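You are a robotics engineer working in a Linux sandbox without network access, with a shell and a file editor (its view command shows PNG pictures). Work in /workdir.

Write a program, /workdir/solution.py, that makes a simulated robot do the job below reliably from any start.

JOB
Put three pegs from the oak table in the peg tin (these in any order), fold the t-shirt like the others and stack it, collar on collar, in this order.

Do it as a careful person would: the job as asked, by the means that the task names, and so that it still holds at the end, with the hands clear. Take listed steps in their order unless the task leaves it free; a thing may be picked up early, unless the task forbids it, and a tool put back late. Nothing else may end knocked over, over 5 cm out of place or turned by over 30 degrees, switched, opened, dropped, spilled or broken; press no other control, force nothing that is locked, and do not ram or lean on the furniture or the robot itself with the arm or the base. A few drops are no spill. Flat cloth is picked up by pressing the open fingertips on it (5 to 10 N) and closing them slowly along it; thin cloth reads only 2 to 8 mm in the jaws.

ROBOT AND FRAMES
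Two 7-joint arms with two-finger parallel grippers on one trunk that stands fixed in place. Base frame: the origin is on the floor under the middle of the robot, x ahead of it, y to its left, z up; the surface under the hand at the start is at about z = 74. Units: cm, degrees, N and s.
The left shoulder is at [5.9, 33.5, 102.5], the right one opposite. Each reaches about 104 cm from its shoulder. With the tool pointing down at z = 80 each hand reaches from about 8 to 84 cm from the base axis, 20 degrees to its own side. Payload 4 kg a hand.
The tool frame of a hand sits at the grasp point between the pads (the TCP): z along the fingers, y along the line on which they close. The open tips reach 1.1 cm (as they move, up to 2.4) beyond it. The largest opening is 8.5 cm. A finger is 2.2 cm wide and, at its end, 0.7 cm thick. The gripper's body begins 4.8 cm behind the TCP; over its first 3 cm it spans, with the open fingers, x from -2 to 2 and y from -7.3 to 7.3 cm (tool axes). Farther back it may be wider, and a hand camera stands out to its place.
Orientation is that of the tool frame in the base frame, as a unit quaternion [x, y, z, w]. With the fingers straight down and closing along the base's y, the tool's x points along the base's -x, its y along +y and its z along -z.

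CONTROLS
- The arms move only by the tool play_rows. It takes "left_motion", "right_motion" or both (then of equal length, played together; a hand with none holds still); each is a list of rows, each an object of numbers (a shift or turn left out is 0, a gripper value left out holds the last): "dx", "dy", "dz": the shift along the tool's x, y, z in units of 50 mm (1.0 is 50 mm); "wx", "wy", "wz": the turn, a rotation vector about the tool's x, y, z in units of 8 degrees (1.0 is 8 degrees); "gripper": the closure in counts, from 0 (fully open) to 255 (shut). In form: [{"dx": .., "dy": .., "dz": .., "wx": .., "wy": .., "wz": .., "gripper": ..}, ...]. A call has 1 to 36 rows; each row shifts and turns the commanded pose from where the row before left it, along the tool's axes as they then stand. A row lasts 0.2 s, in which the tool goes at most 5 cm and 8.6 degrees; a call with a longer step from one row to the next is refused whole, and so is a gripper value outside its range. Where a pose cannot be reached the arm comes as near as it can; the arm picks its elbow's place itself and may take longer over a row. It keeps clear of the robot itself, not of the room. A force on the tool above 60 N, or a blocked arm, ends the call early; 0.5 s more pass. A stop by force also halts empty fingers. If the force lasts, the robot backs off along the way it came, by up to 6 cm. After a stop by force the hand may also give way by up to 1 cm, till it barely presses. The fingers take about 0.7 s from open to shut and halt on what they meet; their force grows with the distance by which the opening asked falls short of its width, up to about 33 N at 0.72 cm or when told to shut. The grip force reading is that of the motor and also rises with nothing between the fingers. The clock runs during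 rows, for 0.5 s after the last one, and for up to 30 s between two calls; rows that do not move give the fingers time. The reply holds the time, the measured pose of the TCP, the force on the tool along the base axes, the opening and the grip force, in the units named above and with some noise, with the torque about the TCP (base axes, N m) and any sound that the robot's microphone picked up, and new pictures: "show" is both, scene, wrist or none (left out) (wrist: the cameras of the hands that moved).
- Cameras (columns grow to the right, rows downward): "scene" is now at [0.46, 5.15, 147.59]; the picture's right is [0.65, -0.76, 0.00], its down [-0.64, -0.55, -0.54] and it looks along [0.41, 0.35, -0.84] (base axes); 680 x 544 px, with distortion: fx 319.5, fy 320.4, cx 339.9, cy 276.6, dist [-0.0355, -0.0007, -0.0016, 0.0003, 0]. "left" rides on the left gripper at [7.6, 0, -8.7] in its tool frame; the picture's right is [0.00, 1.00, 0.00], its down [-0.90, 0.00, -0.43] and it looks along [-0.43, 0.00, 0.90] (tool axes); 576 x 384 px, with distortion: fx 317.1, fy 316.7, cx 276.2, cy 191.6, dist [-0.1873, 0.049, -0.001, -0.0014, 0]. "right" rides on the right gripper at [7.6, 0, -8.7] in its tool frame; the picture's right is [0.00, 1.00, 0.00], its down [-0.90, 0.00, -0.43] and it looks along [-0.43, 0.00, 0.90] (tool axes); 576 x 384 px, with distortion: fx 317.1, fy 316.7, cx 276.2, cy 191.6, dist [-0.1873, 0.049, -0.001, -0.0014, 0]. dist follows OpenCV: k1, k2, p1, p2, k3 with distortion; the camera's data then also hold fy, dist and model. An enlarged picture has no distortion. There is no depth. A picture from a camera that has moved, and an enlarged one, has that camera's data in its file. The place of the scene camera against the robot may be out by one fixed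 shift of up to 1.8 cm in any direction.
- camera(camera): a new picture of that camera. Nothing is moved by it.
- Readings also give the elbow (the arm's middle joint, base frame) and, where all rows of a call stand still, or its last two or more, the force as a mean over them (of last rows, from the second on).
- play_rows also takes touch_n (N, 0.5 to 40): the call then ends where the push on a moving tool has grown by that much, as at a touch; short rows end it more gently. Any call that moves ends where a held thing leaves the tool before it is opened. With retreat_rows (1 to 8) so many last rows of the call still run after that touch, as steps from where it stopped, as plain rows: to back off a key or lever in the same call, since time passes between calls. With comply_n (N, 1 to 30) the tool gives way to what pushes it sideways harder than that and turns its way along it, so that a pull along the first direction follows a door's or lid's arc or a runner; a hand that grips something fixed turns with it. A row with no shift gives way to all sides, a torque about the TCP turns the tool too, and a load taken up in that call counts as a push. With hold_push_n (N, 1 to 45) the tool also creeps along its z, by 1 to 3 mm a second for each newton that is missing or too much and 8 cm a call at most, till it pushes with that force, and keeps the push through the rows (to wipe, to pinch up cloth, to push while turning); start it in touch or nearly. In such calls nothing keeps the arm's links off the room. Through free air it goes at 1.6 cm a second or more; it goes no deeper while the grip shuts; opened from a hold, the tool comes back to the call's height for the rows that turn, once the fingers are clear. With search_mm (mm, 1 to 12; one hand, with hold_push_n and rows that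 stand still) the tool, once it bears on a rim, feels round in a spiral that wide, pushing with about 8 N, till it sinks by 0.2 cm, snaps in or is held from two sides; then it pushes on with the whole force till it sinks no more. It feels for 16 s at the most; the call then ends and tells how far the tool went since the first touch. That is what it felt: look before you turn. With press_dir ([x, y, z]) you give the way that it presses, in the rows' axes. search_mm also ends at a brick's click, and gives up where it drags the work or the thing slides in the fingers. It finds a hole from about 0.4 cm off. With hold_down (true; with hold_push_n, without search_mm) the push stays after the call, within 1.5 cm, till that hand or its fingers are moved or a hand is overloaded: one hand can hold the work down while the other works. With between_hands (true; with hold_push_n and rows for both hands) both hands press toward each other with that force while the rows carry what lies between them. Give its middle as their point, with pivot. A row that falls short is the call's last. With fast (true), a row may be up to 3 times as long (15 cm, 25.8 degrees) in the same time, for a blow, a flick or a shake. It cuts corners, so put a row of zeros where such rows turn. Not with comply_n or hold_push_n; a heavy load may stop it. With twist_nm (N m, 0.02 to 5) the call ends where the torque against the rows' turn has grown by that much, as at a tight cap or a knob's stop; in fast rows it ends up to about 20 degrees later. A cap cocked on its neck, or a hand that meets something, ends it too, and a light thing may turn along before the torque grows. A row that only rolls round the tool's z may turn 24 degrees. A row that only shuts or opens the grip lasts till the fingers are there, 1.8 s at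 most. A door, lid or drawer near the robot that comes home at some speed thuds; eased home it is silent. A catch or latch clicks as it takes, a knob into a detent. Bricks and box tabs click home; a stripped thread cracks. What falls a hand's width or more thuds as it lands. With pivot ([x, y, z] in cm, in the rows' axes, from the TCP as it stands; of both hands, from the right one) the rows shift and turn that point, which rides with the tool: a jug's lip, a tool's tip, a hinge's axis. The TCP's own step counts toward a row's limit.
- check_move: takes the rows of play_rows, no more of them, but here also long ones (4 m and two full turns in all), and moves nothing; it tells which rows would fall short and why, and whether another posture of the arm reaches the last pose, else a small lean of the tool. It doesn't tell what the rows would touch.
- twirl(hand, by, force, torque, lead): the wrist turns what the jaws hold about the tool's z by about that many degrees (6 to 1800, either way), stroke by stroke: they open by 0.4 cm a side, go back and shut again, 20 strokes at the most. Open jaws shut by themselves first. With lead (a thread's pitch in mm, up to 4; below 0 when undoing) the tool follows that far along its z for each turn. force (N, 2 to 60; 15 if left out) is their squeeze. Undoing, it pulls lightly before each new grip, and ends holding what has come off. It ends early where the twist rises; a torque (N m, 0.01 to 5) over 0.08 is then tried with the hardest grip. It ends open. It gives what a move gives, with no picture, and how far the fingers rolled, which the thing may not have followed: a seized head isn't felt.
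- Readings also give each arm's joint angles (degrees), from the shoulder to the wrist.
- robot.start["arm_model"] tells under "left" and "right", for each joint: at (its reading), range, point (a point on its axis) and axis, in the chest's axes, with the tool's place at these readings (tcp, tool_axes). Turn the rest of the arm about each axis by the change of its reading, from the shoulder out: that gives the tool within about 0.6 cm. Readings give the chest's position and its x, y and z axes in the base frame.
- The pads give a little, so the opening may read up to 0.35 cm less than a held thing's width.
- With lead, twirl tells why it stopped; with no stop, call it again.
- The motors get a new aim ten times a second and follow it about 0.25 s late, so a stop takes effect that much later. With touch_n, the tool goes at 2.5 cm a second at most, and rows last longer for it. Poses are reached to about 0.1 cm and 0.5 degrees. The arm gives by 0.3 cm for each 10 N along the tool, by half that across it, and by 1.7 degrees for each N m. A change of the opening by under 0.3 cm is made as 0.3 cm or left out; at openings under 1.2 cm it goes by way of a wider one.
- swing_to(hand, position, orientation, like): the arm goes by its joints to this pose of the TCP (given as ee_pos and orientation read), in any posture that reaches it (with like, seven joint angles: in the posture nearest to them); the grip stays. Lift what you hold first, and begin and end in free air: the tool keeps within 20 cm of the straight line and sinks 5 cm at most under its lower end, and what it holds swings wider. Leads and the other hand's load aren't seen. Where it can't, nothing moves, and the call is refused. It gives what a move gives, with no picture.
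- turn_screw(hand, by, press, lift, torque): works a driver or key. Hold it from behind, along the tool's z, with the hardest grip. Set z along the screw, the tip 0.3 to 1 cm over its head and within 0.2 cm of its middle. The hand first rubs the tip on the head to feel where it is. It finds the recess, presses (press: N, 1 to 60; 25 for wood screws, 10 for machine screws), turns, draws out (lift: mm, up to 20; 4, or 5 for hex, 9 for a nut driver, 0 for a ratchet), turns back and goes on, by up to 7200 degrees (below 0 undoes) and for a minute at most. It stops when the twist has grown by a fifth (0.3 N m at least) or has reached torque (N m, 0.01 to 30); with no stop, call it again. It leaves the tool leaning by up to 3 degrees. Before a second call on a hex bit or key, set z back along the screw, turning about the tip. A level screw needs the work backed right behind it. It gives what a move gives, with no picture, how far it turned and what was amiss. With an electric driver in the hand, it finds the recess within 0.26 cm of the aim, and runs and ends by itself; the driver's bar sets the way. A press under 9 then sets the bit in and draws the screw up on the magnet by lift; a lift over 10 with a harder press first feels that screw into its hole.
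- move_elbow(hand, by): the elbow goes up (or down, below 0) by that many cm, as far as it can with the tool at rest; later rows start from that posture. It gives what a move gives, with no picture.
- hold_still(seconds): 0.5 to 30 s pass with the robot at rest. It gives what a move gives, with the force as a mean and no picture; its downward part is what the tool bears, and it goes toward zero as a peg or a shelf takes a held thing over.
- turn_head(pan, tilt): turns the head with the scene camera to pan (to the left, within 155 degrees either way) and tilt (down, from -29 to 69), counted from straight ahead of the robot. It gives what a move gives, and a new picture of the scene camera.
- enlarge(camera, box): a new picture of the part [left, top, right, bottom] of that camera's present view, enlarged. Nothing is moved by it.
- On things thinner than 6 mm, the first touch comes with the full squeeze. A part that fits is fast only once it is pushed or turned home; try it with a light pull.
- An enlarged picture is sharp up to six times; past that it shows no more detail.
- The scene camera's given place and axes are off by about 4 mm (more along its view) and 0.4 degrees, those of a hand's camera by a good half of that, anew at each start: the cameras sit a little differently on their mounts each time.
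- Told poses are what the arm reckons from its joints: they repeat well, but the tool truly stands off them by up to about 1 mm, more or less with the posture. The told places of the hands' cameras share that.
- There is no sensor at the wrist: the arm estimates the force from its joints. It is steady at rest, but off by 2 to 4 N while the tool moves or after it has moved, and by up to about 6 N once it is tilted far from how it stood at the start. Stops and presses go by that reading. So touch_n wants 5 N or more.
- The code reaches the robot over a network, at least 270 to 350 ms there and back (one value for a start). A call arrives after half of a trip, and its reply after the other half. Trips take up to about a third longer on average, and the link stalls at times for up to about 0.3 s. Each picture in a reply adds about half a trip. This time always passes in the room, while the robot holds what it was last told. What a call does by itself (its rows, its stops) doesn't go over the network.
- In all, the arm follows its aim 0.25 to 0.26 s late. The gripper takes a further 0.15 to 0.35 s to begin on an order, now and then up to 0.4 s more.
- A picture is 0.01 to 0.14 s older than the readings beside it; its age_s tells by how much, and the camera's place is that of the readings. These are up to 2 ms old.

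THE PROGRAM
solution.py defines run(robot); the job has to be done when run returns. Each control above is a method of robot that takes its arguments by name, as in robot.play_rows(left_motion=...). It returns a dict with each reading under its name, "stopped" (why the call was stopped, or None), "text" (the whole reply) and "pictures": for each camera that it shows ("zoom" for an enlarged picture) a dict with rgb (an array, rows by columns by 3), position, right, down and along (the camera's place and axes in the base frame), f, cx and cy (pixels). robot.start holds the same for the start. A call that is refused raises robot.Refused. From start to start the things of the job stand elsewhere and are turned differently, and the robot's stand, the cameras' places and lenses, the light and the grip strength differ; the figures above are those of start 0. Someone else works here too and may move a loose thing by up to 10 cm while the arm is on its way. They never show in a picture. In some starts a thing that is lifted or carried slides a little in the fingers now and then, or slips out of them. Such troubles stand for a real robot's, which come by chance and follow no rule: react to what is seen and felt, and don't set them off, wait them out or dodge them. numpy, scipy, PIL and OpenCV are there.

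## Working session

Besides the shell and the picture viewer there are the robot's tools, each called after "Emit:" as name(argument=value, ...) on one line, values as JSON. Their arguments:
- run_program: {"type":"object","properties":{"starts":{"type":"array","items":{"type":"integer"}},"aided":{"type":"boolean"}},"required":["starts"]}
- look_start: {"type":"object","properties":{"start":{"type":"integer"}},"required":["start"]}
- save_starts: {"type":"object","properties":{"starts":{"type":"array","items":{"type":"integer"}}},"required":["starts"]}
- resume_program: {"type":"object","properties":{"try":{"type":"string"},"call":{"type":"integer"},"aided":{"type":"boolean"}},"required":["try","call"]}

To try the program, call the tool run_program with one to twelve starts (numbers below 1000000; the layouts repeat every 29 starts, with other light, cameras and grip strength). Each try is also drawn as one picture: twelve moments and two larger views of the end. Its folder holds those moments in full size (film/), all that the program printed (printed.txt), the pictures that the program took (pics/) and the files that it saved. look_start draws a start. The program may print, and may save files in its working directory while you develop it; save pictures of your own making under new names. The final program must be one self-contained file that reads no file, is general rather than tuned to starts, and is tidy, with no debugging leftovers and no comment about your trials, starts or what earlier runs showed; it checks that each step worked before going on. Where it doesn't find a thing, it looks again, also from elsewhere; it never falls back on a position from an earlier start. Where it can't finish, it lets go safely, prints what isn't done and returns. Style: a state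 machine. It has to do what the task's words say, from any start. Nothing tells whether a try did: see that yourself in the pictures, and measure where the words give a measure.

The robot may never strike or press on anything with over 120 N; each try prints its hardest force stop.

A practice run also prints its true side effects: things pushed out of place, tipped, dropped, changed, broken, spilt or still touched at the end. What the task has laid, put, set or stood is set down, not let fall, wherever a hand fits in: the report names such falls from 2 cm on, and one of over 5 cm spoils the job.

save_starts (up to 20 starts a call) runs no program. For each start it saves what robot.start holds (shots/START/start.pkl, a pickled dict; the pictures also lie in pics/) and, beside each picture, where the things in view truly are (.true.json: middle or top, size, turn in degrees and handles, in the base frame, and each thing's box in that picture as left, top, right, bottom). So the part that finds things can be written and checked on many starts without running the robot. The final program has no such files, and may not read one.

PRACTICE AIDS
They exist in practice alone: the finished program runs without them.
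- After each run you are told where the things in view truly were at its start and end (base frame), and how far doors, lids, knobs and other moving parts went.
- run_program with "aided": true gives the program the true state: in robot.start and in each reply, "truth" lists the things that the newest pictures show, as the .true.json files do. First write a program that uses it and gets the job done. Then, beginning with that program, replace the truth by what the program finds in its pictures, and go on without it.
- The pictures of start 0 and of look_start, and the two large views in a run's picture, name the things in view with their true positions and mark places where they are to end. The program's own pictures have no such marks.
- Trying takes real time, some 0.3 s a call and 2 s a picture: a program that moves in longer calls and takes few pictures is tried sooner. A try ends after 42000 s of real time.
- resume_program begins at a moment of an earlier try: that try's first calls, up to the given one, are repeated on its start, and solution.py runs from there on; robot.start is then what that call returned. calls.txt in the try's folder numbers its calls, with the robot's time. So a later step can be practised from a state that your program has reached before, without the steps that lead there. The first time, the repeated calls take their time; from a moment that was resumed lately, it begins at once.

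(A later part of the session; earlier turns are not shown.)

```bash
cd /workdir; cat src/scene.py src/shirt.py src/plan.py
```

```text
# ---------------------------------------------------------------- the table and the rigid things on it

TABLE_SIZE = np.array([72.0, 100.0])
PILE_SIZE, PILE_HEIGHT = np.array([23.0, 20.6]), 3.7  # without the collar, which stands out
TIN_SIZE, TIN_HEIGHT = np.array([15.0, 10.0]), 4.5
PEG_WIDTH = 1.6
Place = namedtuple("Place", "centre angle")


def blueness(picture):
    return np.log((picture[..., 2] + 3) / (picture[..., 0] + 3))


def find_table(view):
    """The middle of the rectangle of the table's size that holds the blue tin and has an edge along each side."""
    plan = view.plan(0)
    seen = depth(plan.sum(axis=-1) > 0) > 1.5
    shades = np.log(plan + 3) @ np.array([[0.3, -1.0], [0.3, 0.0], [0.3, 1.0]])
    rows, columns = (TABLE_SIZE / CELL).astype(int)
    blue = depth(seen & (shades[..., 1] > np.median(shades[seen][:, 1]) + 1.15)) > -3
    score = 0.04 * np.minimum(ndimage.uniform_filter(blue * TABLE_SIZE.prod(), (rows, columns), mode="constant") / 400, 1)
    for axis, (run, apart) in enumerate(((columns, rows), (rows, columns))):
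        slopes = ndimage.gaussian_filter(shades, np.roll([1.2, 20], axis), order=np.roll([1, 0], axis), axes=(0, 1))
        edges = ndimage.maximum_filter1d(np.minimum(length(slopes), 0.03) * seen, 5, axis)
        lines = ndimage.gaussian_filter1d(ndimage.uniform_filter1d(edges, run, 1 - axis, mode="constant"), 2, axis)
        score = score + sum(ndimage.shift(lines, np.roll([way * apart // 2, 0], axis), order=0) for way in (-1, 1))
    return PLAN[np.unravel_index(np.argmax(score * (abs(PLAN[..., 0] - 65) < 20)), score.shape)]


def box_outline(view, centre, angle, size, height):
    """Places along the outline of a box as the camera sees it against the table."""
    corners = rectangle(centre, angle, size)
    points = []
    for start, end in zip(corners, np.roll(corners, -1, axis=0)):
        edge = start + (end - start) * np.linspace(0.2, 0.8, 7)[:, None]
        side_shows = dot(across(start - end), view.position[:2] - start) > 0
        points.append(view.behind(above(edge, 0 if side_shows else height)))
    return np.concatenate(points)


def fit_box(view, mask, size, height, guesses):
    """The place of a box that best explains a mask, and the mean miss of its outline."""
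    field = depth(mask)
    fits = [fit(field, lambda x: box_outline(view, x[:2], x[2], size, height), np.append(*guess)) for guess in guesses]
    numbers, miss = min(fits, key=lambda result: result[1])
    return Place(numbers[:2], numbers[2]), miss


def turned_guesses(view, mask, height):
    middle = PLAN[mask].mean(axis=0)
    middle += (view.position[:2] - middle) * height / 2 / (view.position[2] - TABLE)
    return [Place(middle, angle) for angle in range(0, 180, 30)]


def tin_below(view, expected):
    """The tin's place in a hand's picture, found by the end of its rim that the fingers do not hide; else None."""
    plan = view.plan(TIN_HEIGHT)
    blue = opened((blueness(plan) > 0.47) & (plan[..., 2] > 20) & (length(PLAN - expected.centre) < 19), 0.2)
    parts = pieces(closed(blue, 5), 25)
    if not parts:
        return None
    hull = filled(cv2.convexHull(PLAN[parts[0]].astype(np.float32))[:, 0])
    angle = expected.angle + 180 * (dot(heading(expected.angle), view.axes[1, :2]) > 0)
    rim = both_sides([[0.5, 0.1], [0.5, 0.2], [0.5, 0.3], *([along, 0.5] for along in np.linspace(0, 0.38, 6))]) * TIN_SIZE
    middle = PLAN[hull].mean(axis=0)
    middle += (dot(PLAN[hull] - middle, heading(angle)).max() - TIN_SIZE[0] / 2) * heading(angle)
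    numbers, miss = fit(depth(hull), lambda x: placed(rim, x[:2], x[2]), np.append(middle, angle))
    return Place(numbers[:2], numbers[2]) if miss < 0.8 else None


def find_pegs(view, bare, clear):
    """The pegs on the bare part of the table, the clearest first. A peg is a bar lighter than the wood on both sides."""
    plan = view.plan(PEG_WIDTH / 2)
    light = np.log(plan[..., :2].mean(axis=-1) + 3)
    shade = ndimage.grey_closing(light, 4)
    blue = blueness(plan)
    bare = bare & (depth(plan.sum(axis=-1) > 0) > 1)
    if not bare.any():
        return []
    wood = bare & (blue < np.median(blue[bare]) + 0.4) & (shade > np.median(shade[bare]) - 0.5)
    ground = ndimage.gaussian_filter(shade * wood, 16) / (ndimage.gaussian_filter(1.0 * wood, 16) + 1e-6)
    glow = np.float32((np.clip(shade - ground, -0.03, 0.4) + 0.6 * np.minimum(shade - ndimage.grey_opening(light, 4), 0.5)) * wood)
    cells = np.stack(np.meshgrid(*[np.arange(-28, 29) * CELL] * 2, indexing="ij"), axis=-1)
    angles, scores = np.arange(0.0, 180, 5), []
    for angle in angles:
        along, aside = dot(cells, heading(angle)), dot(cells, heading(angle + 90))
        bar, flank = abs(aside) < 0.55, (abs(along) < 5) & (abs(abs(aside) - 2) < 0.7)
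        parts = [bar & (abs(along - middle) < 1.6) for middle in (-3.2, 0, 3.2)]
        parts += [flank & (aside < 0), flank & (aside > 0), bar & (abs(abs(along) - 6) < 0.8)]
        means = np.array([cv2.filter2D(glow, -1, np.float32(part / part.sum())) for part in parts])
        scores.append((means[:3].min(axis=0) + means[:3].mean(axis=0)) / 2 - means[3:].max(axis=0))
    best, turn = np.max(scores, axis=0), np.argmax(scores, axis=0)
    peaks = np.argwhere((best == ndimage.maximum_filter(best, 21)) & (best > clear))
    return [Place(PLAN[cell], angles[turn[cell]]) for cell in sorted(map(tuple, peaks), key=lambda cell: -best[cell])]


def fingertip_ray(view, tip, axes):
    """The way in which an enlarged picture shows the ends of a hand's shut fingers against the wood."""
    picture = ndimage.gaussian_filter(view.rgb.astype(float), 1.5, axes=(0, 1))
    pixels = np.stack(np.meshgrid(np.arange(picture.shape[1]), np.arange(picture.shape[0])), axis=-1)
    expected = view.pixels(tip)
    near = length(pixels - expected) < 5 * view.focal[0] / length(tip - view.position)
    light = picture.mean(axis=-1) / np.median(picture[near].mean(axis=-1))
    labels, count = ndimage.label(near & ((light < 0.45) | (light < 0.85) & (blueness(picture) > np.median(blueness(picture[near])) + 0.45)))
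    if count == 0:
        raise Trouble("the fingers are not in the picture")
    finger = pixels[labels == 1 + np.bincount(labels.ravel())[1:].argmax()]
    ways = heading(bearing(expected - view.pixels(tip - axes.apply(UP))) + np.array([-35, 35]))
    corners = view.pixels(tip + axes.apply(with_z(rectangle(np.zeros(2), 0.0, (2.1, 1.3)), 0.0)))
    return view.ray(expected + np.linalg.solve(ways, (finger @ ways.T).max(axis=0) - (corners @ ways.T).max(axis=0)))


class Scene:
    """What one picture shows on the table. Colour tells wood, white cloth, its stripes and the blue tin apart."""

    def __init__(self, view, table):
        self.view, self.plan = view, view.plan(0)
        self.top = filled(rectangle(table, 0.0, TABLE_SIZE))
        light = self.plan.mean(axis=-1)
        blue = blueness(self.plan)
        inner = (depth(self.top) > 3) & (light > 0)
        wood = inner & (blue < np.percentile(blue[inner], 25) + 0.3)
        self.blue = np.where((depth(self.top) > -3.5) & (light > 8), blue - np.median(blue[wood]), 0)
        self.light = light / np.median(light[wood])
        self.tin_mask = self.find_tin_mask()
        white = (self.blue > 0.43) & (self.light > 0.22) & (depth(self.tin_mask) < -0.8)
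        self.white = opened(ndimage.binary_fill_holes(closed(opened(white, 0.2), 0.4)), 0.4)
        self.stripes = self.white & (self.blue > np.median(self.blue[self.white]) + 0.11) if self.white.any() else self.white

    def find_tin_mask(self):
        hulls = [filled(cv2.convexHull(outline(piece).astype(np.float32))[:, 0])
                 for piece in pieces(closed((self.blue > 1.15) & (self.light < 0.9), 0.4), 15)]
        fits = [hull for hull in hulls if 130 < hull.sum() * CELL ** 2 < 330]
        return max(fits, key=lambda hull: self.blue[hull].mean(), default=np.zeros_like(self.top))

    def tin(self):
        if not self.tin_mask.any():
            return None
        place, miss = fit_box(self.view, self.tin_mask, TIN_SIZE, TIN_HEIGHT, turned_guesses(self.view, self.tin_mask, TIN_HEIGHT))
        return place if miss < 0.8 else None

    def pile(self, last=None):
        """The pile's place; its angle is the way to the collar, the end without stripes."""
        found = []
        for piece in pieces(self.white, 400):
            guesses = turned_guesses(self.view, piece, PILE_HEIGHT) + [last] * (last is not None)
            place, miss = fit_box(self.view, piece, PILE_SIZE, PILE_HEIGHT, guesses)
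            marks = PLAN[self.stripes & self.covered(place, PILE_SIZE, PILE_HEIGHT) & (depth(piece) > 1)]
            if miss < 0.8 and len(marks) * CELL ** 2 > 8:
                to_collar = self.view.behind(above(place.centre, PILE_HEIGHT)) - np.median(marks, axis=0)
                angle = place.angle + 90 * np.rint(wrap(bearing(to_collar) - place.angle) / 90)
                found.append(fit_box(self.view, piece, PILE_SIZE, PILE_HEIGHT, [Place(place.centre, wrap(angle))]))
        return min(found, key=lambda result: result[1])[0] if found else None

    def covered(self, place, size, height):
        corners = rectangle(*place, size)
        points = np.concatenate([corners, self.view.behind(above(corners, height))])
        return filled(cv2.convexHull(points.astype(np.float32))[:, 0])

    def bare(self):
        """The part of the table that is neither cloth nor tin."""
        taken = np.any([self.tin_mask, *pieces(self.white, 60)], axis=0)
        return (depth(self.top) > 0.7) & (depth(taken) < -1.0)


# ---------------------------------------------------------------- the shirt

SHIRT_LENGTH, HALF_WIDTH = 49.5, 17.3
# Half of the flat shirt's outline, from the hem's middle toward the collar and out to the side.
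HALF_OUTLINE = np.array([[0, 0], [0, 17.3], [29.3, 17.3], [28.5, 21.3], [37.5, 26.5], [43.7, 15.5], [47.6, 6.8], [49.5, 5.5], [47.7, 0]])
Hem = namedtuple("Hem", "middle angle half_width slant")


def hem_points(hem, reach):
    """Places along the hem and this far up both sides."""
    up = np.linspace(2.5, reach, 8)
    sides = [np.stack([up, way * hem.half_width + up * np.tan(np.radians(hem.slant))], axis=-1) for way in (1, -1)]
    edge = np.stack([np.zeros(12), np.linspace(-0.88, 0.88, 12) * hem.half_width], axis=-1)
    return placed(np.concatenate([edge, *sides]), hem.middle, hem.angle)


class Shirt:
    """The loose shirt's outline, taken at the height at which its edge lies."""

    def __init__(self, scene, mask, height):
        seen_at = scene.view.behind(above(PLAN, height))
        self.mask, self.shade = sample(mask, seen_at), np.log(sample(scene.light, seen_at) + 0.05)
        self.field, self.ring = depth(self.mask), outline(self.mask)
        self.area, self.centre = self.mask.sum() * CELL ** 2, PLAN[self.mask].mean(axis=0)
        self.stripes = PLAN[sample(scene.stripes, seen_at) & (self.field > 1.5)]

    def face_up(self):
        return len(self.stripes) * CELL ** 2 > 60

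    def inside(self, point, margin):
        """The nearest place with this much cloth all round it."""
        places = PLAN[self.field >= min(margin, self.field.max())]
        return places[length(places - point).argmin()]

    def extreme(self, direction):
        return self.ring[dot(self.ring, direction).argmax()]

    def peak(self):
        """The best end to take a heap by: one that sticks far out and lies smooth, as a sleeve or a corner does."""
        out = -sample(depth(opened(self.mask, min(4.5, self.field.max() - 0.5))), self.ring)
        ends = np.flatnonzero(out == ndimage.maximum_filter1d(out, 31, mode="wrap"))
        patches = [self.shade[(self.field > 0.8) & (length(PLAN - self.ring[end]) < 3.5)] for end in ends]
        return self.ring[ends[np.argmax(out[ends] / [0.02 + (patch.std() if len(patch) > 8 else 1) for patch in patches])]]

    def crossing(self, point, direction):
        """Where a line through a place on the cloth leaves it, behind and ahead."""
        ends = []
        for way in (-1, 1):
            steps = point + way * np.arange(0, 70, 0.1)[:, None] * direction
            ends.append(steps[np.argmax(smooth_sample(self.field, steps) < 0)])
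        return np.array(ends)

    def hem(self):
        """The hem, where it lies straight with both corners out; else None."""
        corner, angle = grid(np.arange(0, len(self.ring), 4), np.arange(0.0, 360, 4))
        middles = self.ring[corner] + HALF_WIDTH * heading(angle + 90)
        points = placed(hem_points(Hem(np.zeros(2), 0.0, HALF_WIDTH, 0.0), 18), middles, angle)
        beside = placed(both_sides([[up, HALF_WIDTH + 4] for up in range(-2, 19, 2)]), middles, angle)
        misses = (np.minimum(abs(sample(self.field, points)), 4).mean(axis=-1) + 0.3 * sample(self.mask, beside).sum(axis=-1)
                  + 9 * (sample(self.field, middles + 12 * heading(angle)) < 7))
        best = misses.argmin()
        numbers, miss = fit(self.field, lambda x: hem_points(Hem(x[:2], *x[2:]), 21), np.array([*middles[best], angle[best], HALF_WIDTH, 0]),
                            lambda x: [0.5 * (x[3] - HALF_WIDTH), 0.05 * x[4]])
        hem = Hem(numbers[:2], *numbers[2:])
        corners = placed(both_sides([[0, hem.half_width]]), hem.middle, hem.angle)
        self.hem_miss = miss, misses[best], sample(self.field, corners).min()
        return hem if miss < 0.6 and misses[best] < 1.3 and 15 < hem.half_width < 19 and sample(self.field, corners).min() > -2.6 else None

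    def collar(self, hem):
        """The place of the collar's top, where both shoulders lie flat at a shirt's length from the hem; else None."""
        out = np.linspace(0, 16, 14)
        shape = both_sides(np.stack([np.interp(out, HALF_OUTLINE[:3:-1, 1], HALF_OUTLINE[:3:-1, 0]) - SHIRT_LENGTH, out], axis=-1))
        way = hem.angle + hem.slant
        top = self.crossing(hem.middle + 10 * heading(way), heading(way))[1] + 1.5 * heading(way)
        numbers, miss = min((fit(self.field, lambda x: placed(shape, x[:2], x[2]), np.append(top + aside * heading(way + 90), way),
                                 lambda x: [0.04 * (x[2] - way)]) for aside in (-4, 0, 4)), key=lambda result: result[1])
        self.collar_miss = miss, length(numbers[:2] - hem.middle)
        return Place(numbers[:2], numbers[2]) if miss < 0.8 and 44 < length(numbers[:2] - hem.middle) < 53 else None


# ---------------------------------------------------------------- choosing hands, postures and places

OUT_OF_REACH = 4.0  # a pair of postures that costs more than this cannot be taken
PEG_LEANS = np.arange(-15.0, 50, 5)
FOLD_WIDTH, FOLD_TAPER = 20.4, 1.0  # between the side folds, and how much less at each shoulder
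STACK_INSET = 3.6  # from the strip's edges to the pinches that take the side flaps with them

# Pinching postures by hand, and the line between them: its middle, its bearing toward the first hand, its length.
Grip = namedtuple("Grip", "postures middle angle span")
# The line's middle, bearing and height at each stop of its way; `back` is the bearing in which the cloth trails.
Lay = namedtuple("Lay", "cost grip stops back")
# How far each place is from what the cloth must keep off, and from what the hands must.
Room = namedtuple("Room", "cloth hands")


def peg_postures(hand, place, slant, steepest):
    """For each of PEG_LEANS, the easiest posture with the jaws across a peg at this place, give or take `slant`."""
    slants, flips = grid(np.linspace(-1, 1, 7), np.array([0.0, 180.0]))
    tip, out = above(place.centre, 0.3)[..., None, :], outward(hand, place.centre)[..., None, None]
    yaws = out + wrap(np.asarray(place.angle)[..., None, None] + flips + slants * slant - out)
    pointings = aim(yaws, PEG_LEANS[:, None])
    costs = sum(effort(hand, tip[..., None, :] + rise * UP, pointings, yaws) for rise in (0, 7)) / 2
    return cheapest(tip, pointings, yaws, costs + 0.7 * slants ** 2 + over(abs(PEG_LEANS[:, None]), 0, steepest))


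def peg_carries(start, end, steepest):
    """By hand, the postures that pick a peg up and that put it down. The same lean at both keeps it level."""
    return {hand: (peg_postures(hand, start, 40, 50), peg_postures(hand, end, 0, steepest)) for hand in HANDS}


def carry_cost(carries):
    return np.min([pick.cost + put.cost for pick, put in carries.values()], axis=(0, -1))


def best_carry(carries):
    hand = min(carries, key=lambda name: carry_cost({name: carries[name]}))
    lean = np.argmin(sum(posture.cost for posture in carries[hand]))
    return hand, *(Posture(posture.tip[0], posture.pointing[lean], posture.yaw[lean]) for posture in carries[hand])


def peg_way(hand, start, end, bare, heights):
    """Stations that carry a peg low and, where there is room, over bare wood, so that a slip does no harm.

    `bare` tells how far each place is from the cloth and the table's edges; `heights` how high the peg must be there.
    """
    first, last, shares = start.tip[:2], end.tip[:2], np.linspace(0, 1, 17)[:, None, None]
    vias = np.concatenate([PLAN[::16, ::16][bare[::16, ::16] > 3], [(first + last) / 2]])
    ways = np.concatenate([first + (vias - first) * shares[:-1], vias + (last - vias) * shares])
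    steps, yaws = length(np.diff(ways, axis=0)), np.linspace(start.yaw, end.yaw, len(ways))
    risks = np.clip(8 - sample(bare, ways), 0, 12) / 2 + 3 * np.maximum(40 - length(ways - SHOULDER[hand][:2]), 0) / 10
    way = ways[:, (steps * (1 + risks[1:])).sum(axis=0).argmin()]
    tips, lean = above(way, ndimage.maximum_filter1d(sample(heights, way), 7)), np.degrees(np.arcsin(dot(end.pointing[:2], heading(end.yaw))))
    return [{hand: hold_posture(hand, tip, yaw, wish=aim(yaw, lean))} for tip, yaw in zip(tips[:-1:4], yaws[:-1:4])] + [{hand: end._replace(tip=tips[-1])}]


def take(order, first, second, skew):
    """The grip of these hands on two places, or of one hand on the first place with the second toward the cloth."""
    if len(order) == 1:
        angle = bearing(first - second) + 90
        return Grip({order[0]: pinch_posture(order[0], above(first, 0), angle, skew)}, first, angle, 0.0)
    tips, angle = dict(zip(order, (above(first, 0), above(second, 0)))), bearing(first - second)
    postures = {hand: pinch_posture(hand, tips[hand], angle, skew, partner(tips, hand)) for hand in order}
    return Grip(postures, (first + second) / 2, angle, length(first - second))


def grips(first, second, skew, orders=(HANDS, HANDS[::-1])):
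    """The grips on two places that are in reach."""
    options = [take(order, first, second, skew) for order in orders]
    return [grip for grip in options if total(grip.postures) < OUT_OF_REACH]


def grip_cost(first, second, skew):
    return np.minimum(*(total(take(order, first, second, skew).postures) for order in (HANDS, HANDS[::-1])))


def station(grip, middle, angle, height, wish=None):
    """The hands' postures with their line at a place, bearing and height."""
    tips = {hand: above(middle + way * grip.span / 2 * heading(angle), height) for hand, way in zip(grip.postures, (1, -1))}
    return {hand: hold_posture(hand, tip, grip.postures[hand].yaw + angle - grip.angle, partner(tips, hand), wish)
            for hand, tip in tips.items()}


def trailing(back):
    """Fingers that point back at the cloth they draw, so that the pinched edge falls forward when let go."""
    return aim(back, 26)


def best_lay(grip, stops, back, cost):
    """The easiest of several ways, given side by side in the arrays."""
    stops = [(middle + np.zeros((len(cost), 2)), angle + np.zeros(len(cost)), height) for middle, angle, height in stops]
    back = back + np.zeros(len(cost))
    for stop in stops[:-2]:
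        cost = cost + 0.6 * total(station(grip, *stop))
    cost = cost + total(grip.postures) + total(station(grip, *stops[-1], trailing(back)))
    best = cost.argmin()
    return Lay(cost[best], grip, [(middle[best], angle[best], height) for middle, angle, height in stops], back[best])


def cramped(room, cloth, hands):
    """The cost of cloth and of low hands at these places."""
    return 5 * over(-sample(room.cloth, cloth), -4, 3).mean(axis=-1) + over(-sample(room.hands, hands), -6.5, -3.5).max(axis=-1)


def spread(grip, room, footprint, sides, ahead):
    """Plan to hang the cloth from a grip and to draw it out on the table.

    `footprint` is half the cloth's outline, back from the hands and to the side; `sides` are the sides of the hands'
    line on which it may trail; ahead(first, second, back) is the cost of going on from where the hands end.
    """
    drop = footprint[:, 0].max()
    backs, shares = grid(np.linspace(0, drop + 4, 7), np.linspace(-1, 1, 5))
    cloth = np.stack([backs, shares * np.interp(backs, *footprint.T)], axis=-1)
    low_hands = both_sides([[back, grip.span / 2 + 1.5] for back in (-6, 0, 5)])
    middles = PLAN[::14, ::14][room.cloth[::14, ::14] > 2]
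    chosen = []
    for turn, side in zip(*grid(np.arange(-120.0, 121, 15), sides)):
        angle, back = grip.angle + turn, grip.angle + turn + 90 * side
        ends = placed(both_sides([[0, grip.span / 2], [drop + 4, grip.span / 2]]), middles, back)
        fits = cramped(room, placed(cloth, middles, back), placed(low_hands, middles, back)) + 0.2 * (turn / 90) ** 2
        shoulders = np.repeat([SHOULDER[hand][:2] for hand in (list(grip.postures) * 2)[:2][::-side]], 2, axis=0)
        rough = fits + (over(length(ends - shoulders), 60, 98) + over(length(ends - shoulders), 45, 20)).mean(axis=-1)
        chosen += [(*middles[index], angle, back, fits[index]) for index in np.argsort(rough)[:36] if rough[index] < 12]
    if not chosen:
        raise Trouble("there is no room to lay the shirt out")
    x, y, angle, back, cost = np.array(chosen).T
    middle = np.stack([x, y], axis=-1)
    start, half = middle + (drop + 4) * heading(back), grip.span / 2 * heading(angle)
    stops = [(grip.middle, grip.angle, 9), (0.55 * grip.middle + 0.45 * start, 0.6 * grip.angle + 0.4 * angle, 0.75 * drop),
             (start, angle, drop + 2), ((start + middle) / 2, angle, drop / 2 + 1), (middle + 4 * heading(back), angle, 3.5),
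             (middle, angle, 1.0)]
    return best_lay(grip, stops, back, cost + ahead(middle + half, middle - half, back))


def tuck(grip, room, inward, height, least_draw, ahead):
    """Plan to lift a fold line till the side beyond it hangs, and to lay the line out again over that side."""
    draw, aside, turn = grid(least_draw + np.array([0, 3, 6, 10, 14, 18]), np.array([-0.35, 0, 0.35]), np.array([-1, -0.5, 0, 0.5, 1]))
    turn = turn * np.minimum(2 * (draw - least_draw), 20)
    middle = grip.middle - draw[:, None] * heading(inward) + (aside * (draw - least_draw))[:, None] * heading(grip.angle)
    angle, half = grip.angle + turn, grip.span / 2 * heading(grip.angle + turn)
    edge = placed(np.linspace([-grip.span / 2 - 4, 0], [grip.span / 2 + 4, 0], 7), middle, angle)
    cost = cramped(room, edge, placed(both_sides([[0, grip.span / 2], [-6, grip.span / 2]]), middle, inward + turn)) + 0.03 * draw + 0.015 * abs(turn) + 0.5 * abs(aside)
    stops = [(grip.middle + share * height * heading(inward), grip.angle, rise)
             for share, rise in ((0.3, 0.5 * height), (0.9, height), (0.5, 0.56 * height), (0.12, 3.0))] + [(middle, angle, 1.0)]
    return best_lay(grip, stops, inward + turn, cost + ahead(middle + half, middle - half, inward + turn))


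def stack_grip(middle, collar, pile, width=FOLD_WIDTH, flips=((0.0, 180.0),) * 2):
    """A grip on a strip's half line, as upright as can be; `collar` is the bearing of its collar end."""
    order, span = HANDS if dot(heading(pile.angle), pile.centre) > 0 else HANDS[::-1], width - 2 * STACK_INSET
    tips = {hand: above(middle + way * span / 2 * heading(collar + 90), 0) for hand, way in zip(order, (1, -1))}
    postures = {hand: pinch_posture(hand, tips[hand], collar + 90, 8, partner(tips, hand), 22, flip) for hand, flip in zip(order, flips)}
    return Grip(postures, middle, collar + 90, span)


def stack_cost(middle, collar, pile):
    return total(stack_grip(middle, collar, pile).postures) + over(abs(wrap(collar - pile.angle)), 20, 110)


def stack(grip, pile):
    """Plan to hang the strip by its half line and to draw it over the pile from the collar's end."""
    angle, back = grip.angle + wrap(pile.angle + 90 - grip.angle), heading(pile.angle)
    end, short = pile.centre - (PILE_SIZE[0] / 2 - 1.3) * back, np.arange(0.0, 6)
    run, hang = (25.5 - short)[:, None], PILE_HEIGHT + SHIRT_LENGTH / 2
    stops = [(grip.middle, grip.angle, 14), (grip.middle, grip.angle, hang + 1.5),
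             ((grip.middle + end + run * back) / 2, (grip.angle + angle) / 2, hang + 1.5), (end + run * back, angle, hang + 0.5),
             (end + np.minimum(run, 23.5) * back, angle, hang - 3), (end + 13 * back, angle, PILE_HEIGHT + 12),
             (end + 2.5 * back, angle, PILE_HEIGHT + 3.5), (end, angle, PILE_HEIGHT + 1.8)]
    return best_lay(grip, stops, pile.angle, 0.4 * short)


# ---- what each way of laying the shirt leaves to do

def after_heap(first, _, back):
    return grip_cost(first, first + 48 * heading(back), 45)


def after_pair(first, second, back):
    apexes = [(first + second) / 2 + share * (first - second) + 31 * heading(back) for share in (-0.2, 0.1)]
    return np.mean([grip_cost(first, apex, 45) for apex in apexes], axis=0)


def after_corners(first, second, back):
    far, half = (first + second) / 2 + 37 * heading(back), 16 * unit(first - second)
    return (grip_cost(far + half, far - half, 30) + grip_cost(second, second + 32 * heading(back), 30)) / 2


def side_line(hem_middle, collar, aside):
    """The two pinches of a side fold of a flat shirt: at the shoulder and at the hem."""
    points = placed([[44, aside], [1.5, aside]], hem_middle, collar)
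    return points[..., 0, :], points[..., 1, :]


def after_hem(pile, first, second, back):
    middle, half, costs = (first + second) / 2, FOLD_WIDTH / 2, []
    for way in (1, -1):
        other = [grip_cost(*side_line(middle, back, way * (draw - half)), 18) + 0.04 * draw for draw in (2, 11)]
        costs.append(grip_cost(*side_line(middle, back, way * half), 18) + np.minimum(*other))
    strips = [stack_cost(middle + 24 * heading(back) + aside * heading(back + 90), back, pile) + 0.04 * abs(aside) for aside in (-8, 0, 8)]
    return np.min(costs, axis=0) + np.min(strips, axis=0)


def after_shoulders(pile, first, second, back):
    hem = 44 * heading(back)
    return after_hem(pile, first + hem, second + hem, back + 180)


def after_first_side(pile, shoulder, hem, back):
    over_there = FOLD_WIDTH * heading(back)
    strips = [after_second_side(pile, shoulder + share * over_there, hem + share * over_there, back + 180) + share / 2 for share in (1, 1.4)]
    return grip_cost(shoulder + over_there, hem + over_there, 18) + np.minimum(*strips)


def after_second_side(pile, shoulder, hem, back):
    return stack_cost((shoulder + hem) / 2 + FOLD_WIDTH / 2 * heading(back), bearing(shoulder - hem), pile)
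```

```bash
cd /workdir; cat dev/lab4.py dev/trace.py dev/mk.sh dev/data.py dev/show.py dev/load.py dev/seq.py dev/lg.sh
```

```text
# ---- lab: pinch variants
MOST_PINCHES=10
_VARIANTS=[(4,7,4,0),(6,7,6,0),(4,16,4,0),(6,16,6,0),(4,7,4,1),(8,10,8,0)]
_V=[None]
def _short(w): return max(np.interp(w,[0,4,5,6,7,8.5],[0,.15,.3,.5,.77,1.3])-.15,0)
_basic=Job.press_and_shut
def _press(self,postures):
    v=_V[0] or ((4,7,4,1) if self.misses>=2 else None)
    if v is None: return _basic(self,postures)
    w,F,n,hold=v;free={h:self.now[h+'_contact_force'][2] for h in postures}
    if hold:
        self.move([raised(postures,-.3)],.2,touch_n=6)
        rows=[{}]*3+[{'gripper':closure(x),'dx':.002*(-1)**i} for i,x in enumerate(np.linspace(w,0,n+1)[1:])]+[{'dx':.002},{'dx':-.002}]
        self.call('play_rows',hold_push_n=F,**{h+'_motion':rows for h in postures})
    else:
        self.move([raised(postures,.15-_short(w)-(F-7)/33)],.15)
        for _ in range(2):
            lacks={h:F-(self.now[h+'_contact_force'][2]-free[h]) for h in postures}
            if all(-4<x<3 for x in lacks.values()): break
            self.call('play_rows',**{h+'_motion':[{'dz':x/33/5}] for h,x in lacks.items()})
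        at=lambda i:w*np.clip(1-i/n,0,1)
        rows=[{'gripper':closure(at(i)),'dx':.002*(-1)**i,'dz':-float(_short(at(i-2.5))-_short(at(i-1.5)))/5} for i in range(1,n+1)]
        self.call('play_rows',**{h+'_motion':rows for h in postures})
    log('   PINCH',v,[self.opening(h) for h in postures])
Job.press_and_shut=_press
_pinch=Job.pinch
def _lab_pinch(self,grip,thickness,least=TWO_LAYERS,tries=1):
    global PINCH_OPENING
    if least!=FOUR_LAYERS: return _pinch(self,grip,thickness,least,tries)
    log('== lab',_fmt(grip))
    if not hasattr(self,'scores'):
        self.scores={};k=_LAB[min(_LAB,key=lambda x:abs(x-self.robot.start['right_ee_pos'][0]))]
        self.move(self.arcs({h:p._replace(tip=p.tip+15*UP) for h,p in grip.postures.items()},4.),1.5)
        for i,back in enumerate((18,12.5,7)):
            v=_V[0]=_VARIANTS[(k+i)%6]
            P={h:p._replace(tip=p.tip+with_z(back*heading(grip.angle+90),0.),opening=float(v[0])) for h,p in grip.postures.items()}
            try:
                self.move([raised(P,5),raised(P,thickness)])
                self.press_and_shut({h:p._replace(opening=None) for h,p in P.items()})
                self.scores[v]=sum(min(self.opening(h),.7) for h in P)
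                if i==1: self.zoom(np.array([self.tip(h) for h in HANDS]),60)
                self.call('play_rows',**{h+'_motion':[{'gripper':closure(v[0]*s),'dx':.002*d} for s,d in((.33,1),(.66,-1),(1,1),(1,-1),(1,1))]+[{'dz':-.4},{'dz':-.5}] for h in P})
            except Trouble as e: log('!! lab',e)
        raise _Again()
    order=sorted(self.scores,key=lambda v:-self.scores[v]);order=(order+[v for v in _VARIANTS[::-1] if v not in order])
    if self.scores[order[0]]<1: order=order[3:]+order[:1]
    self.pinches+=1;weak=grip.postures
    self.move(self.arcs({h:p._replace(tip=p.tip+15*UP) for h,p in weak.items()},4.),1.5)
    for i,v in enumerate([order[0]]+order[:3]):
        _V[0]=v;P={h:p._replace(opening=float(v[0])) for h,p in weak.items()}
        if i: self.call('play_rows',**{h+'_motion':[{'gripper':closure(v[0]*s),'dx':.002*d} for s,d in((.33,1),(.66,-1),(1,1),(1,-1),(1,1))] for h in P})
        self.move([raised(P,6)]*(i==0)+[raised(P,thickness)])
        self.press_and_shut(weak)
        weak={h:p for h,p in weak.items() if self.opening(h)<least}
        if not weak: break
    _V[0]=None;self.holding,self.last_lay=tuple(grip.postures),None
class _Again(Exception): pass
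Job.pinch=_lab_pinch
_onto=Job.fold_onto_pile
def fold_onto_pile(self):
    try: return _onto(self)
    except _Again: return _onto(self)
Job.fold_onto_pile=fold_onto_pile
_check=Job.check_stack
def check_stack(self):
    _check(self)
    self.look()
    h=min(HANDS,key=lambda h:length(self.pile.centre-SHOULDER[h][:2]));yaw=outward(h,self.pile.centre)
    for d,z in((9,30),(-6,22)):
        with suppress(Trouble):
            self.move(self.arcs({h:hold_posture(h,above(self.pile.centre-d*heading(yaw),z),yaw)},8.5),1.5);self.wrist_view(h)
Job.check_stack=check_stack
_LAB={40.07: 0, 44.0: 1, 44.76: 2, 50.53: 3, 42.05: 4, 48.41: 5}


# ---- development only: log every call
import time as _time, pickle as _pickle
_LOG=open('log.txt','w');_T0=_time.time();_N=[0]
def log(*a): print(*a,file=_LOG,flush=True)
_plain=Arms.call
def _traced(self,control,**k):
    r=_plain(self,control,**k);_N[0]+=1
    if any(p for p in r.get('pictures',{}).values()):
        _pickle.dump(dict(self.now,pictures=r['pictures'],job={a:(tuple(b) if isinstance(b,Place) else b) for a,b in vars(self).items() if a in('table','tin','pile','correction')}),open(f'st{_N[0]:03d}.pkl','wb'))
    n=len(k.get('left_motion',k.get('right_motion',[])))
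    if 'left_ee_pos' in r and control not in('enlarge','camera'):
        log(f"#{_N[0]} {control}{n or ''} {[a for a in k if not a.endswith('motion')] if n else ''} t={r['t']} real={_time.time()-_T0:.0f}",*[f"{h[0]}:{self.tip(h).round(1).tolist()} ln{np.degrees(np.arccos(min(1,-self.axes(h).apply(UP)[2]))):.0f} j3={r[h+'_joint angles'][2]:.0f} F{r[h+'_contact_force']} o{r[h+'_opening']}" for h in HANDS if not n or h+'_motion' in k],(r['stopped'] or '')[:70])
        ex=[l for l in r['text'].split('\n') if l and not l.startswith(('t:','left_','right_','chest','head','left joints','right joints','stopped in'))]
        if ex: log('    ',ex)
    else:
        log(f"#{_N[0]} {control}")
        for t in r.get('truth',[]) if control=='enlarge' and self.pegs_in==3 else []:
            if 'own_corners' in t: log('   TRUE',t['own_corners'],t['neck'],t.get('lies_open'),t.get('top_z'))
    return r
Arms.call=_traced
def _fmt(x):
    if isinstance(x,(np.ndarray,float,np.floating)): return np.round(np.asarray(x,float),1).tolist()
    if isinstance(x,Grip): return ('/'.join(h[0] for h in x.postures),_fmt(x.middle),_fmt(x.angle),_fmt(x.span),_fmt(total(x.postures)))
    if isinstance(x,Lay): return ('cost',_fmt(x.cost),'end',_fmt(x.stops[-1]),'back',_fmt(x.back))
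    if isinstance(x,(tuple,list)): return [_fmt(a) for a in x]
    return getattr(x,'__name__',x if isinstance(x,(int,str,bool,type(None))) else '.')
def _watch(cls,name,before):
    f=getattr(cls,name)
    def g(self,*a,**k):
        if before: log(f'== {name}',*[_fmt(x) for x in a if isinstance(x,(Grip,Lay))])
        t=_time.process_time()
        try: r=f(self,*a,**k)
        except Trouble as e: log(f'!! {name}: {e}');raise
        if not before: log(f'   {name} ->',_fmt(r),_fmt([vars(self).get(n) for n in ('hem_miss','collar_miss')]) if cls is Shirt else '')
        if name=='calibrate': log('   correction',_fmt(self.correction),'table',_fmt(self.table))
        if name=='check_stack' or name=='unfold': log('   tin',_fmt(self.tin),'pile',_fmt(self.pile))
        return r
    g.__name__=name;setattr(cls,name,g)
for _n in 'survey calibrate move_peg search_pegs unfold pinch lay lay_by_end lay_by_pair lay_by_hem fold_second_side fold_onto_pile check_stack recover'.split():
    if hasattr(Job,_n): _watch(Job,_n,True)
for _n in 'hem collar face_up'.split(): _watch(Shirt,_n,False)
_watch(Job,'visible_pegs',False)
MOST_PINCHES=9
_let_go=Job.let_go
def _split(self,hands,stations=()):
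    if len(stations)==8:
        self.move(stations[:4]);self.zoom(np.array([self.tip(h)+[0,0,z] for h in HANDS for z in(0,-28)]),70);stations=stations[4:]
    _let_go(self,hands,stations)
Job.let_go=_split
#!/bin/bash
# mk.sh OUT [trace]
cd /workdir; cat src/arms.py src/view.py src/scene.py src/shirt.py src/plan.py src/job.py > $1
[ -n "$2" ] && cat dev/trace.py >> $1
exit 0
"""data.py: collect the pictures of the loose shirt with their truth into tmp/data.pkl"""
from load import *
import re
globals().update(build('arms','view','scene','shirt'))
from fake import TABLES
def collect(d):
    s0=int(d.split('start')[1]);out=[];last=None
    for f in sorted(glob.glob(d+'/st*.pkl')):
        s=pickle.load(open(f,'rb'));z=s['pictures'].get('zoom')
        if not z or z['f']>900 or s['left_ee_pos'][1]<70 or s['right_ee_pos'][1]>-70: continue
        t=[t for t in s.get('truth',[]) if t['name']=='white t-shirt']
        if not t or t[0]['lies_open']<.2 or t[0]['own_corners']==last: continue
        last=t[0]['own_corners'];job=s.get('job',{})
        out.append(dict(name=f"{d[6:8]}.{s0}#{int(f[-7:-4])}",pic=z,correction=job.get('correction',np.zeros(3)),table=job.get('table',np.add(TABLES[s0%29],[36,-50.])),keys=np.array(last+[t[0]['neck']]),open=t[0]['lies_open']))
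    return out
if __name__=='__main__':
    D=sum((collect(d) for p in sys.argv[1:] for d in sorted(glob.glob(f'runs/{p}_*'))),[]);keep=[]
    for e in D:
        S=Scene(View(e['pic'],e['correction']),e['table']);pile=S.pile()
        m=pieces(S.white&(depth(S.covered(pile,PILE_SIZE+2,PILE_HEIGHT))<-1) if pile else S.white,100)
        if m and (sample(m[0],e['keys'].mean(0)) or m[0].sum()>9000) and e['keys'][:,2].mean()<77.5: keep.append(dict(e,pile=pile and tuple(pile)))
    pickle.dump(keep,open('tmp/data.pkl','wb'));print(len(D),len(keep))
from load import *
def states(g,names=None,h=.4):
    for e in pickle.load(open('/workdir/tmp/data.pkl','rb')):
        if names and not any(e['name']==n or n.endswith('*') and e['name'].startswith(n[:-1]) for n in names): continue
        S=g['Scene'](g['View'](e['pic'],e['correction']),e['table']);m=S.white
        if e['pile']: m=m&(g['depth'](S.covered(g['Place'](*e['pile']),g['PILE_SIZE']+2,g['PILE_HEIGHT']))<-1)
        yield e,S,g['Shirt'](S,g['pieces'](m,100)[0],h)
def draw(g,e,S,sh,extra=(),px=4,half=34,edge=True):
    c=(sh.ring.max(0)+sh.ring.min(0))/2;X,Y=np.meshgrid(np.arange(half,-half,-1/px),np.arange(half,-half,-1/px),indexing='ij')
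    im=cv2.remap(S.view.rgb[...,::-1].copy(),S.view.pixels(g['above'](np.stack([X,Y],-1)+c,.4)).astype('f4'),None,cv2.INTER_LINEAR)
    P=lambda p:tuple(((half-(np.asarray(p)[:2]-c))*px)[::-1].round().astype(int).tolist())
    if edge:
        for q in sh.ring[::3]: cv2.circle(im,P(q),0,(0,160,0))
    for p,col in extra:
        for q in np.reshape(p,(-1,2)): cv2.circle(im,P(q),1,col,-1)
    for k,p in zip('1234n',e['keys']): cv2.putText(im,k,tuple(np.add(P(p),(-4,4)).tolist()),0,.4,(0,0,255),1)
    return label(im,e['name'])
if __name__=='__main__':
    g=build('arms','view','scene','shirt');px=float(os.environ.get('PX',4))
    cv2.imwrite('/workdir/tmp/a.png',sheet([draw(g,*x,px=px) for x in states(g,sys.argv[1:])],int(1600/68/px)))
import sys,glob,json,pickle,cv2,numpy as np,os
def pic(f):
    c=json.load(open(f[:-4]+'.json'));c['rgb']=cv2.imread(f)[...,::-1].copy();return c
def build(*names):
    g={}
    exec(''.join(open(f'/workdir/src/{n}.py').read() for n in names),g);return g
def sheet(ims,cols):
    H=max(i.shape[0] for i in ims);W=max(i.shape[1] for i in ims);ims=[np.pad(i,((0,H-i.shape[0]),(0,W-i.shape[1]),(0,0))) for i in ims]
    ims=ims+[ims[0]*0]*(-len(ims)%cols);return np.vstack([np.hstack(ims[i:i+cols]) for i in range(0,len(ims),cols)])
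def label(im,t): im=np.ascontiguousarray(im);cv2.putText(im,str(t),(3,13),0,.45,(0,255,255),1);return im
"""seq.py N0 N1 RUNS: top views of the whole-table pictures of runs once the pegs are done, one row a run."""
from load import *
import re,os
def top(s,px,box,z=74.5):
    c=s['pictures']['zoom'];x0,x1,y0,y1=box;o=c['position']+s.get('job',{}).get('correction',0)
    X,Y=np.meshgrid(np.arange(x1,x0,-1/px),np.arange(y1,y0,-1/px),indexing='ij');P=np.stack([X,Y,X*0+z],-1)-o;w=P@c['along']
    im=cv2.remap(c['rgb'][...,::-1].copy(),(c['cx']+c['f']*(P@c['right'])/w).astype('f4'),(c['cy']+c['f']*(P@c['down'])/w).astype('f4'),cv2.INTER_AREA)
    for t in s.get('truth',[]):
        if t['name']=='white t-shirt':
            for k,p in zip('1234n',t['own_corners']+[t['neck']]): cv2.putText(im,k,(int((y1-p[1])*px)-4,int((x1-p[0])*px)+4),0,.4,(0,0,255),1)
    return im
def looks(d):
    L=open(d+'/log.txt').read();out=[];new=False
    for l in L.split('\n'):
        if l.startswith('== lay ('): new=True
        m=re.match(r'#(\d+) enlarge',l)
        if m and new:
            s=pickle.load(open(f'{d}/st{int(m[1]):03d}.pkl','rb'))
            if s['left_ee_pos'][1]>70 and s['right_ee_pos'][1]<-70: out.append((int(m[1]),s));new=False
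    return out
def row(d,n0,n1,px=float(os.environ.get('PX',2.8))):
    ims=[]
    for n,s in looks(d)[n0:n1]:
        x,y=s['job']['table'];ims.append(label(top(s,px,(x-38,x+32,y-eval(os.environ.get('R','24')),y+52)),f"{d.split('start')[1]} #{n}"))
    H,W=ims[0].shape[:2];ims=[cv2.resize(i,(W,H)) for i in ims]
    return ims+[ims[0]*0]*(n1-n0-len(ims))
if __name__=='__main__':
    n0,n1=int(sys.argv[1]),int(sys.argv[2]);cv2.imwrite('tmp/a.png',sheet(sum((row(d,n0,n1) for d in sys.argv[3:]),[]),n1-n0))
#!/bin/bash
# lg.sh LOG: the log without the moves
grep -v "^#" $1 | grep -v "^== move_peg\|visible_pegs\|^   tin\|^== unfold\|survey\|^== calib\|face_up\|^== recover\|^!! lay\|^!! pinch" | sed 's/\[\[/[/g; s/\]\]/]/g; s/, /,/g; s/^== lay_by_\([a-z]*\).*/BY \1/; s/== //; s/'"'"'//g' | cut -c1-150 | tr -s ' ' | tr '\n' ' ' | sed 's/ TRUE/\nTRUE/g' | uniq | head -${2:-14} | cut -c1-330; echo
```

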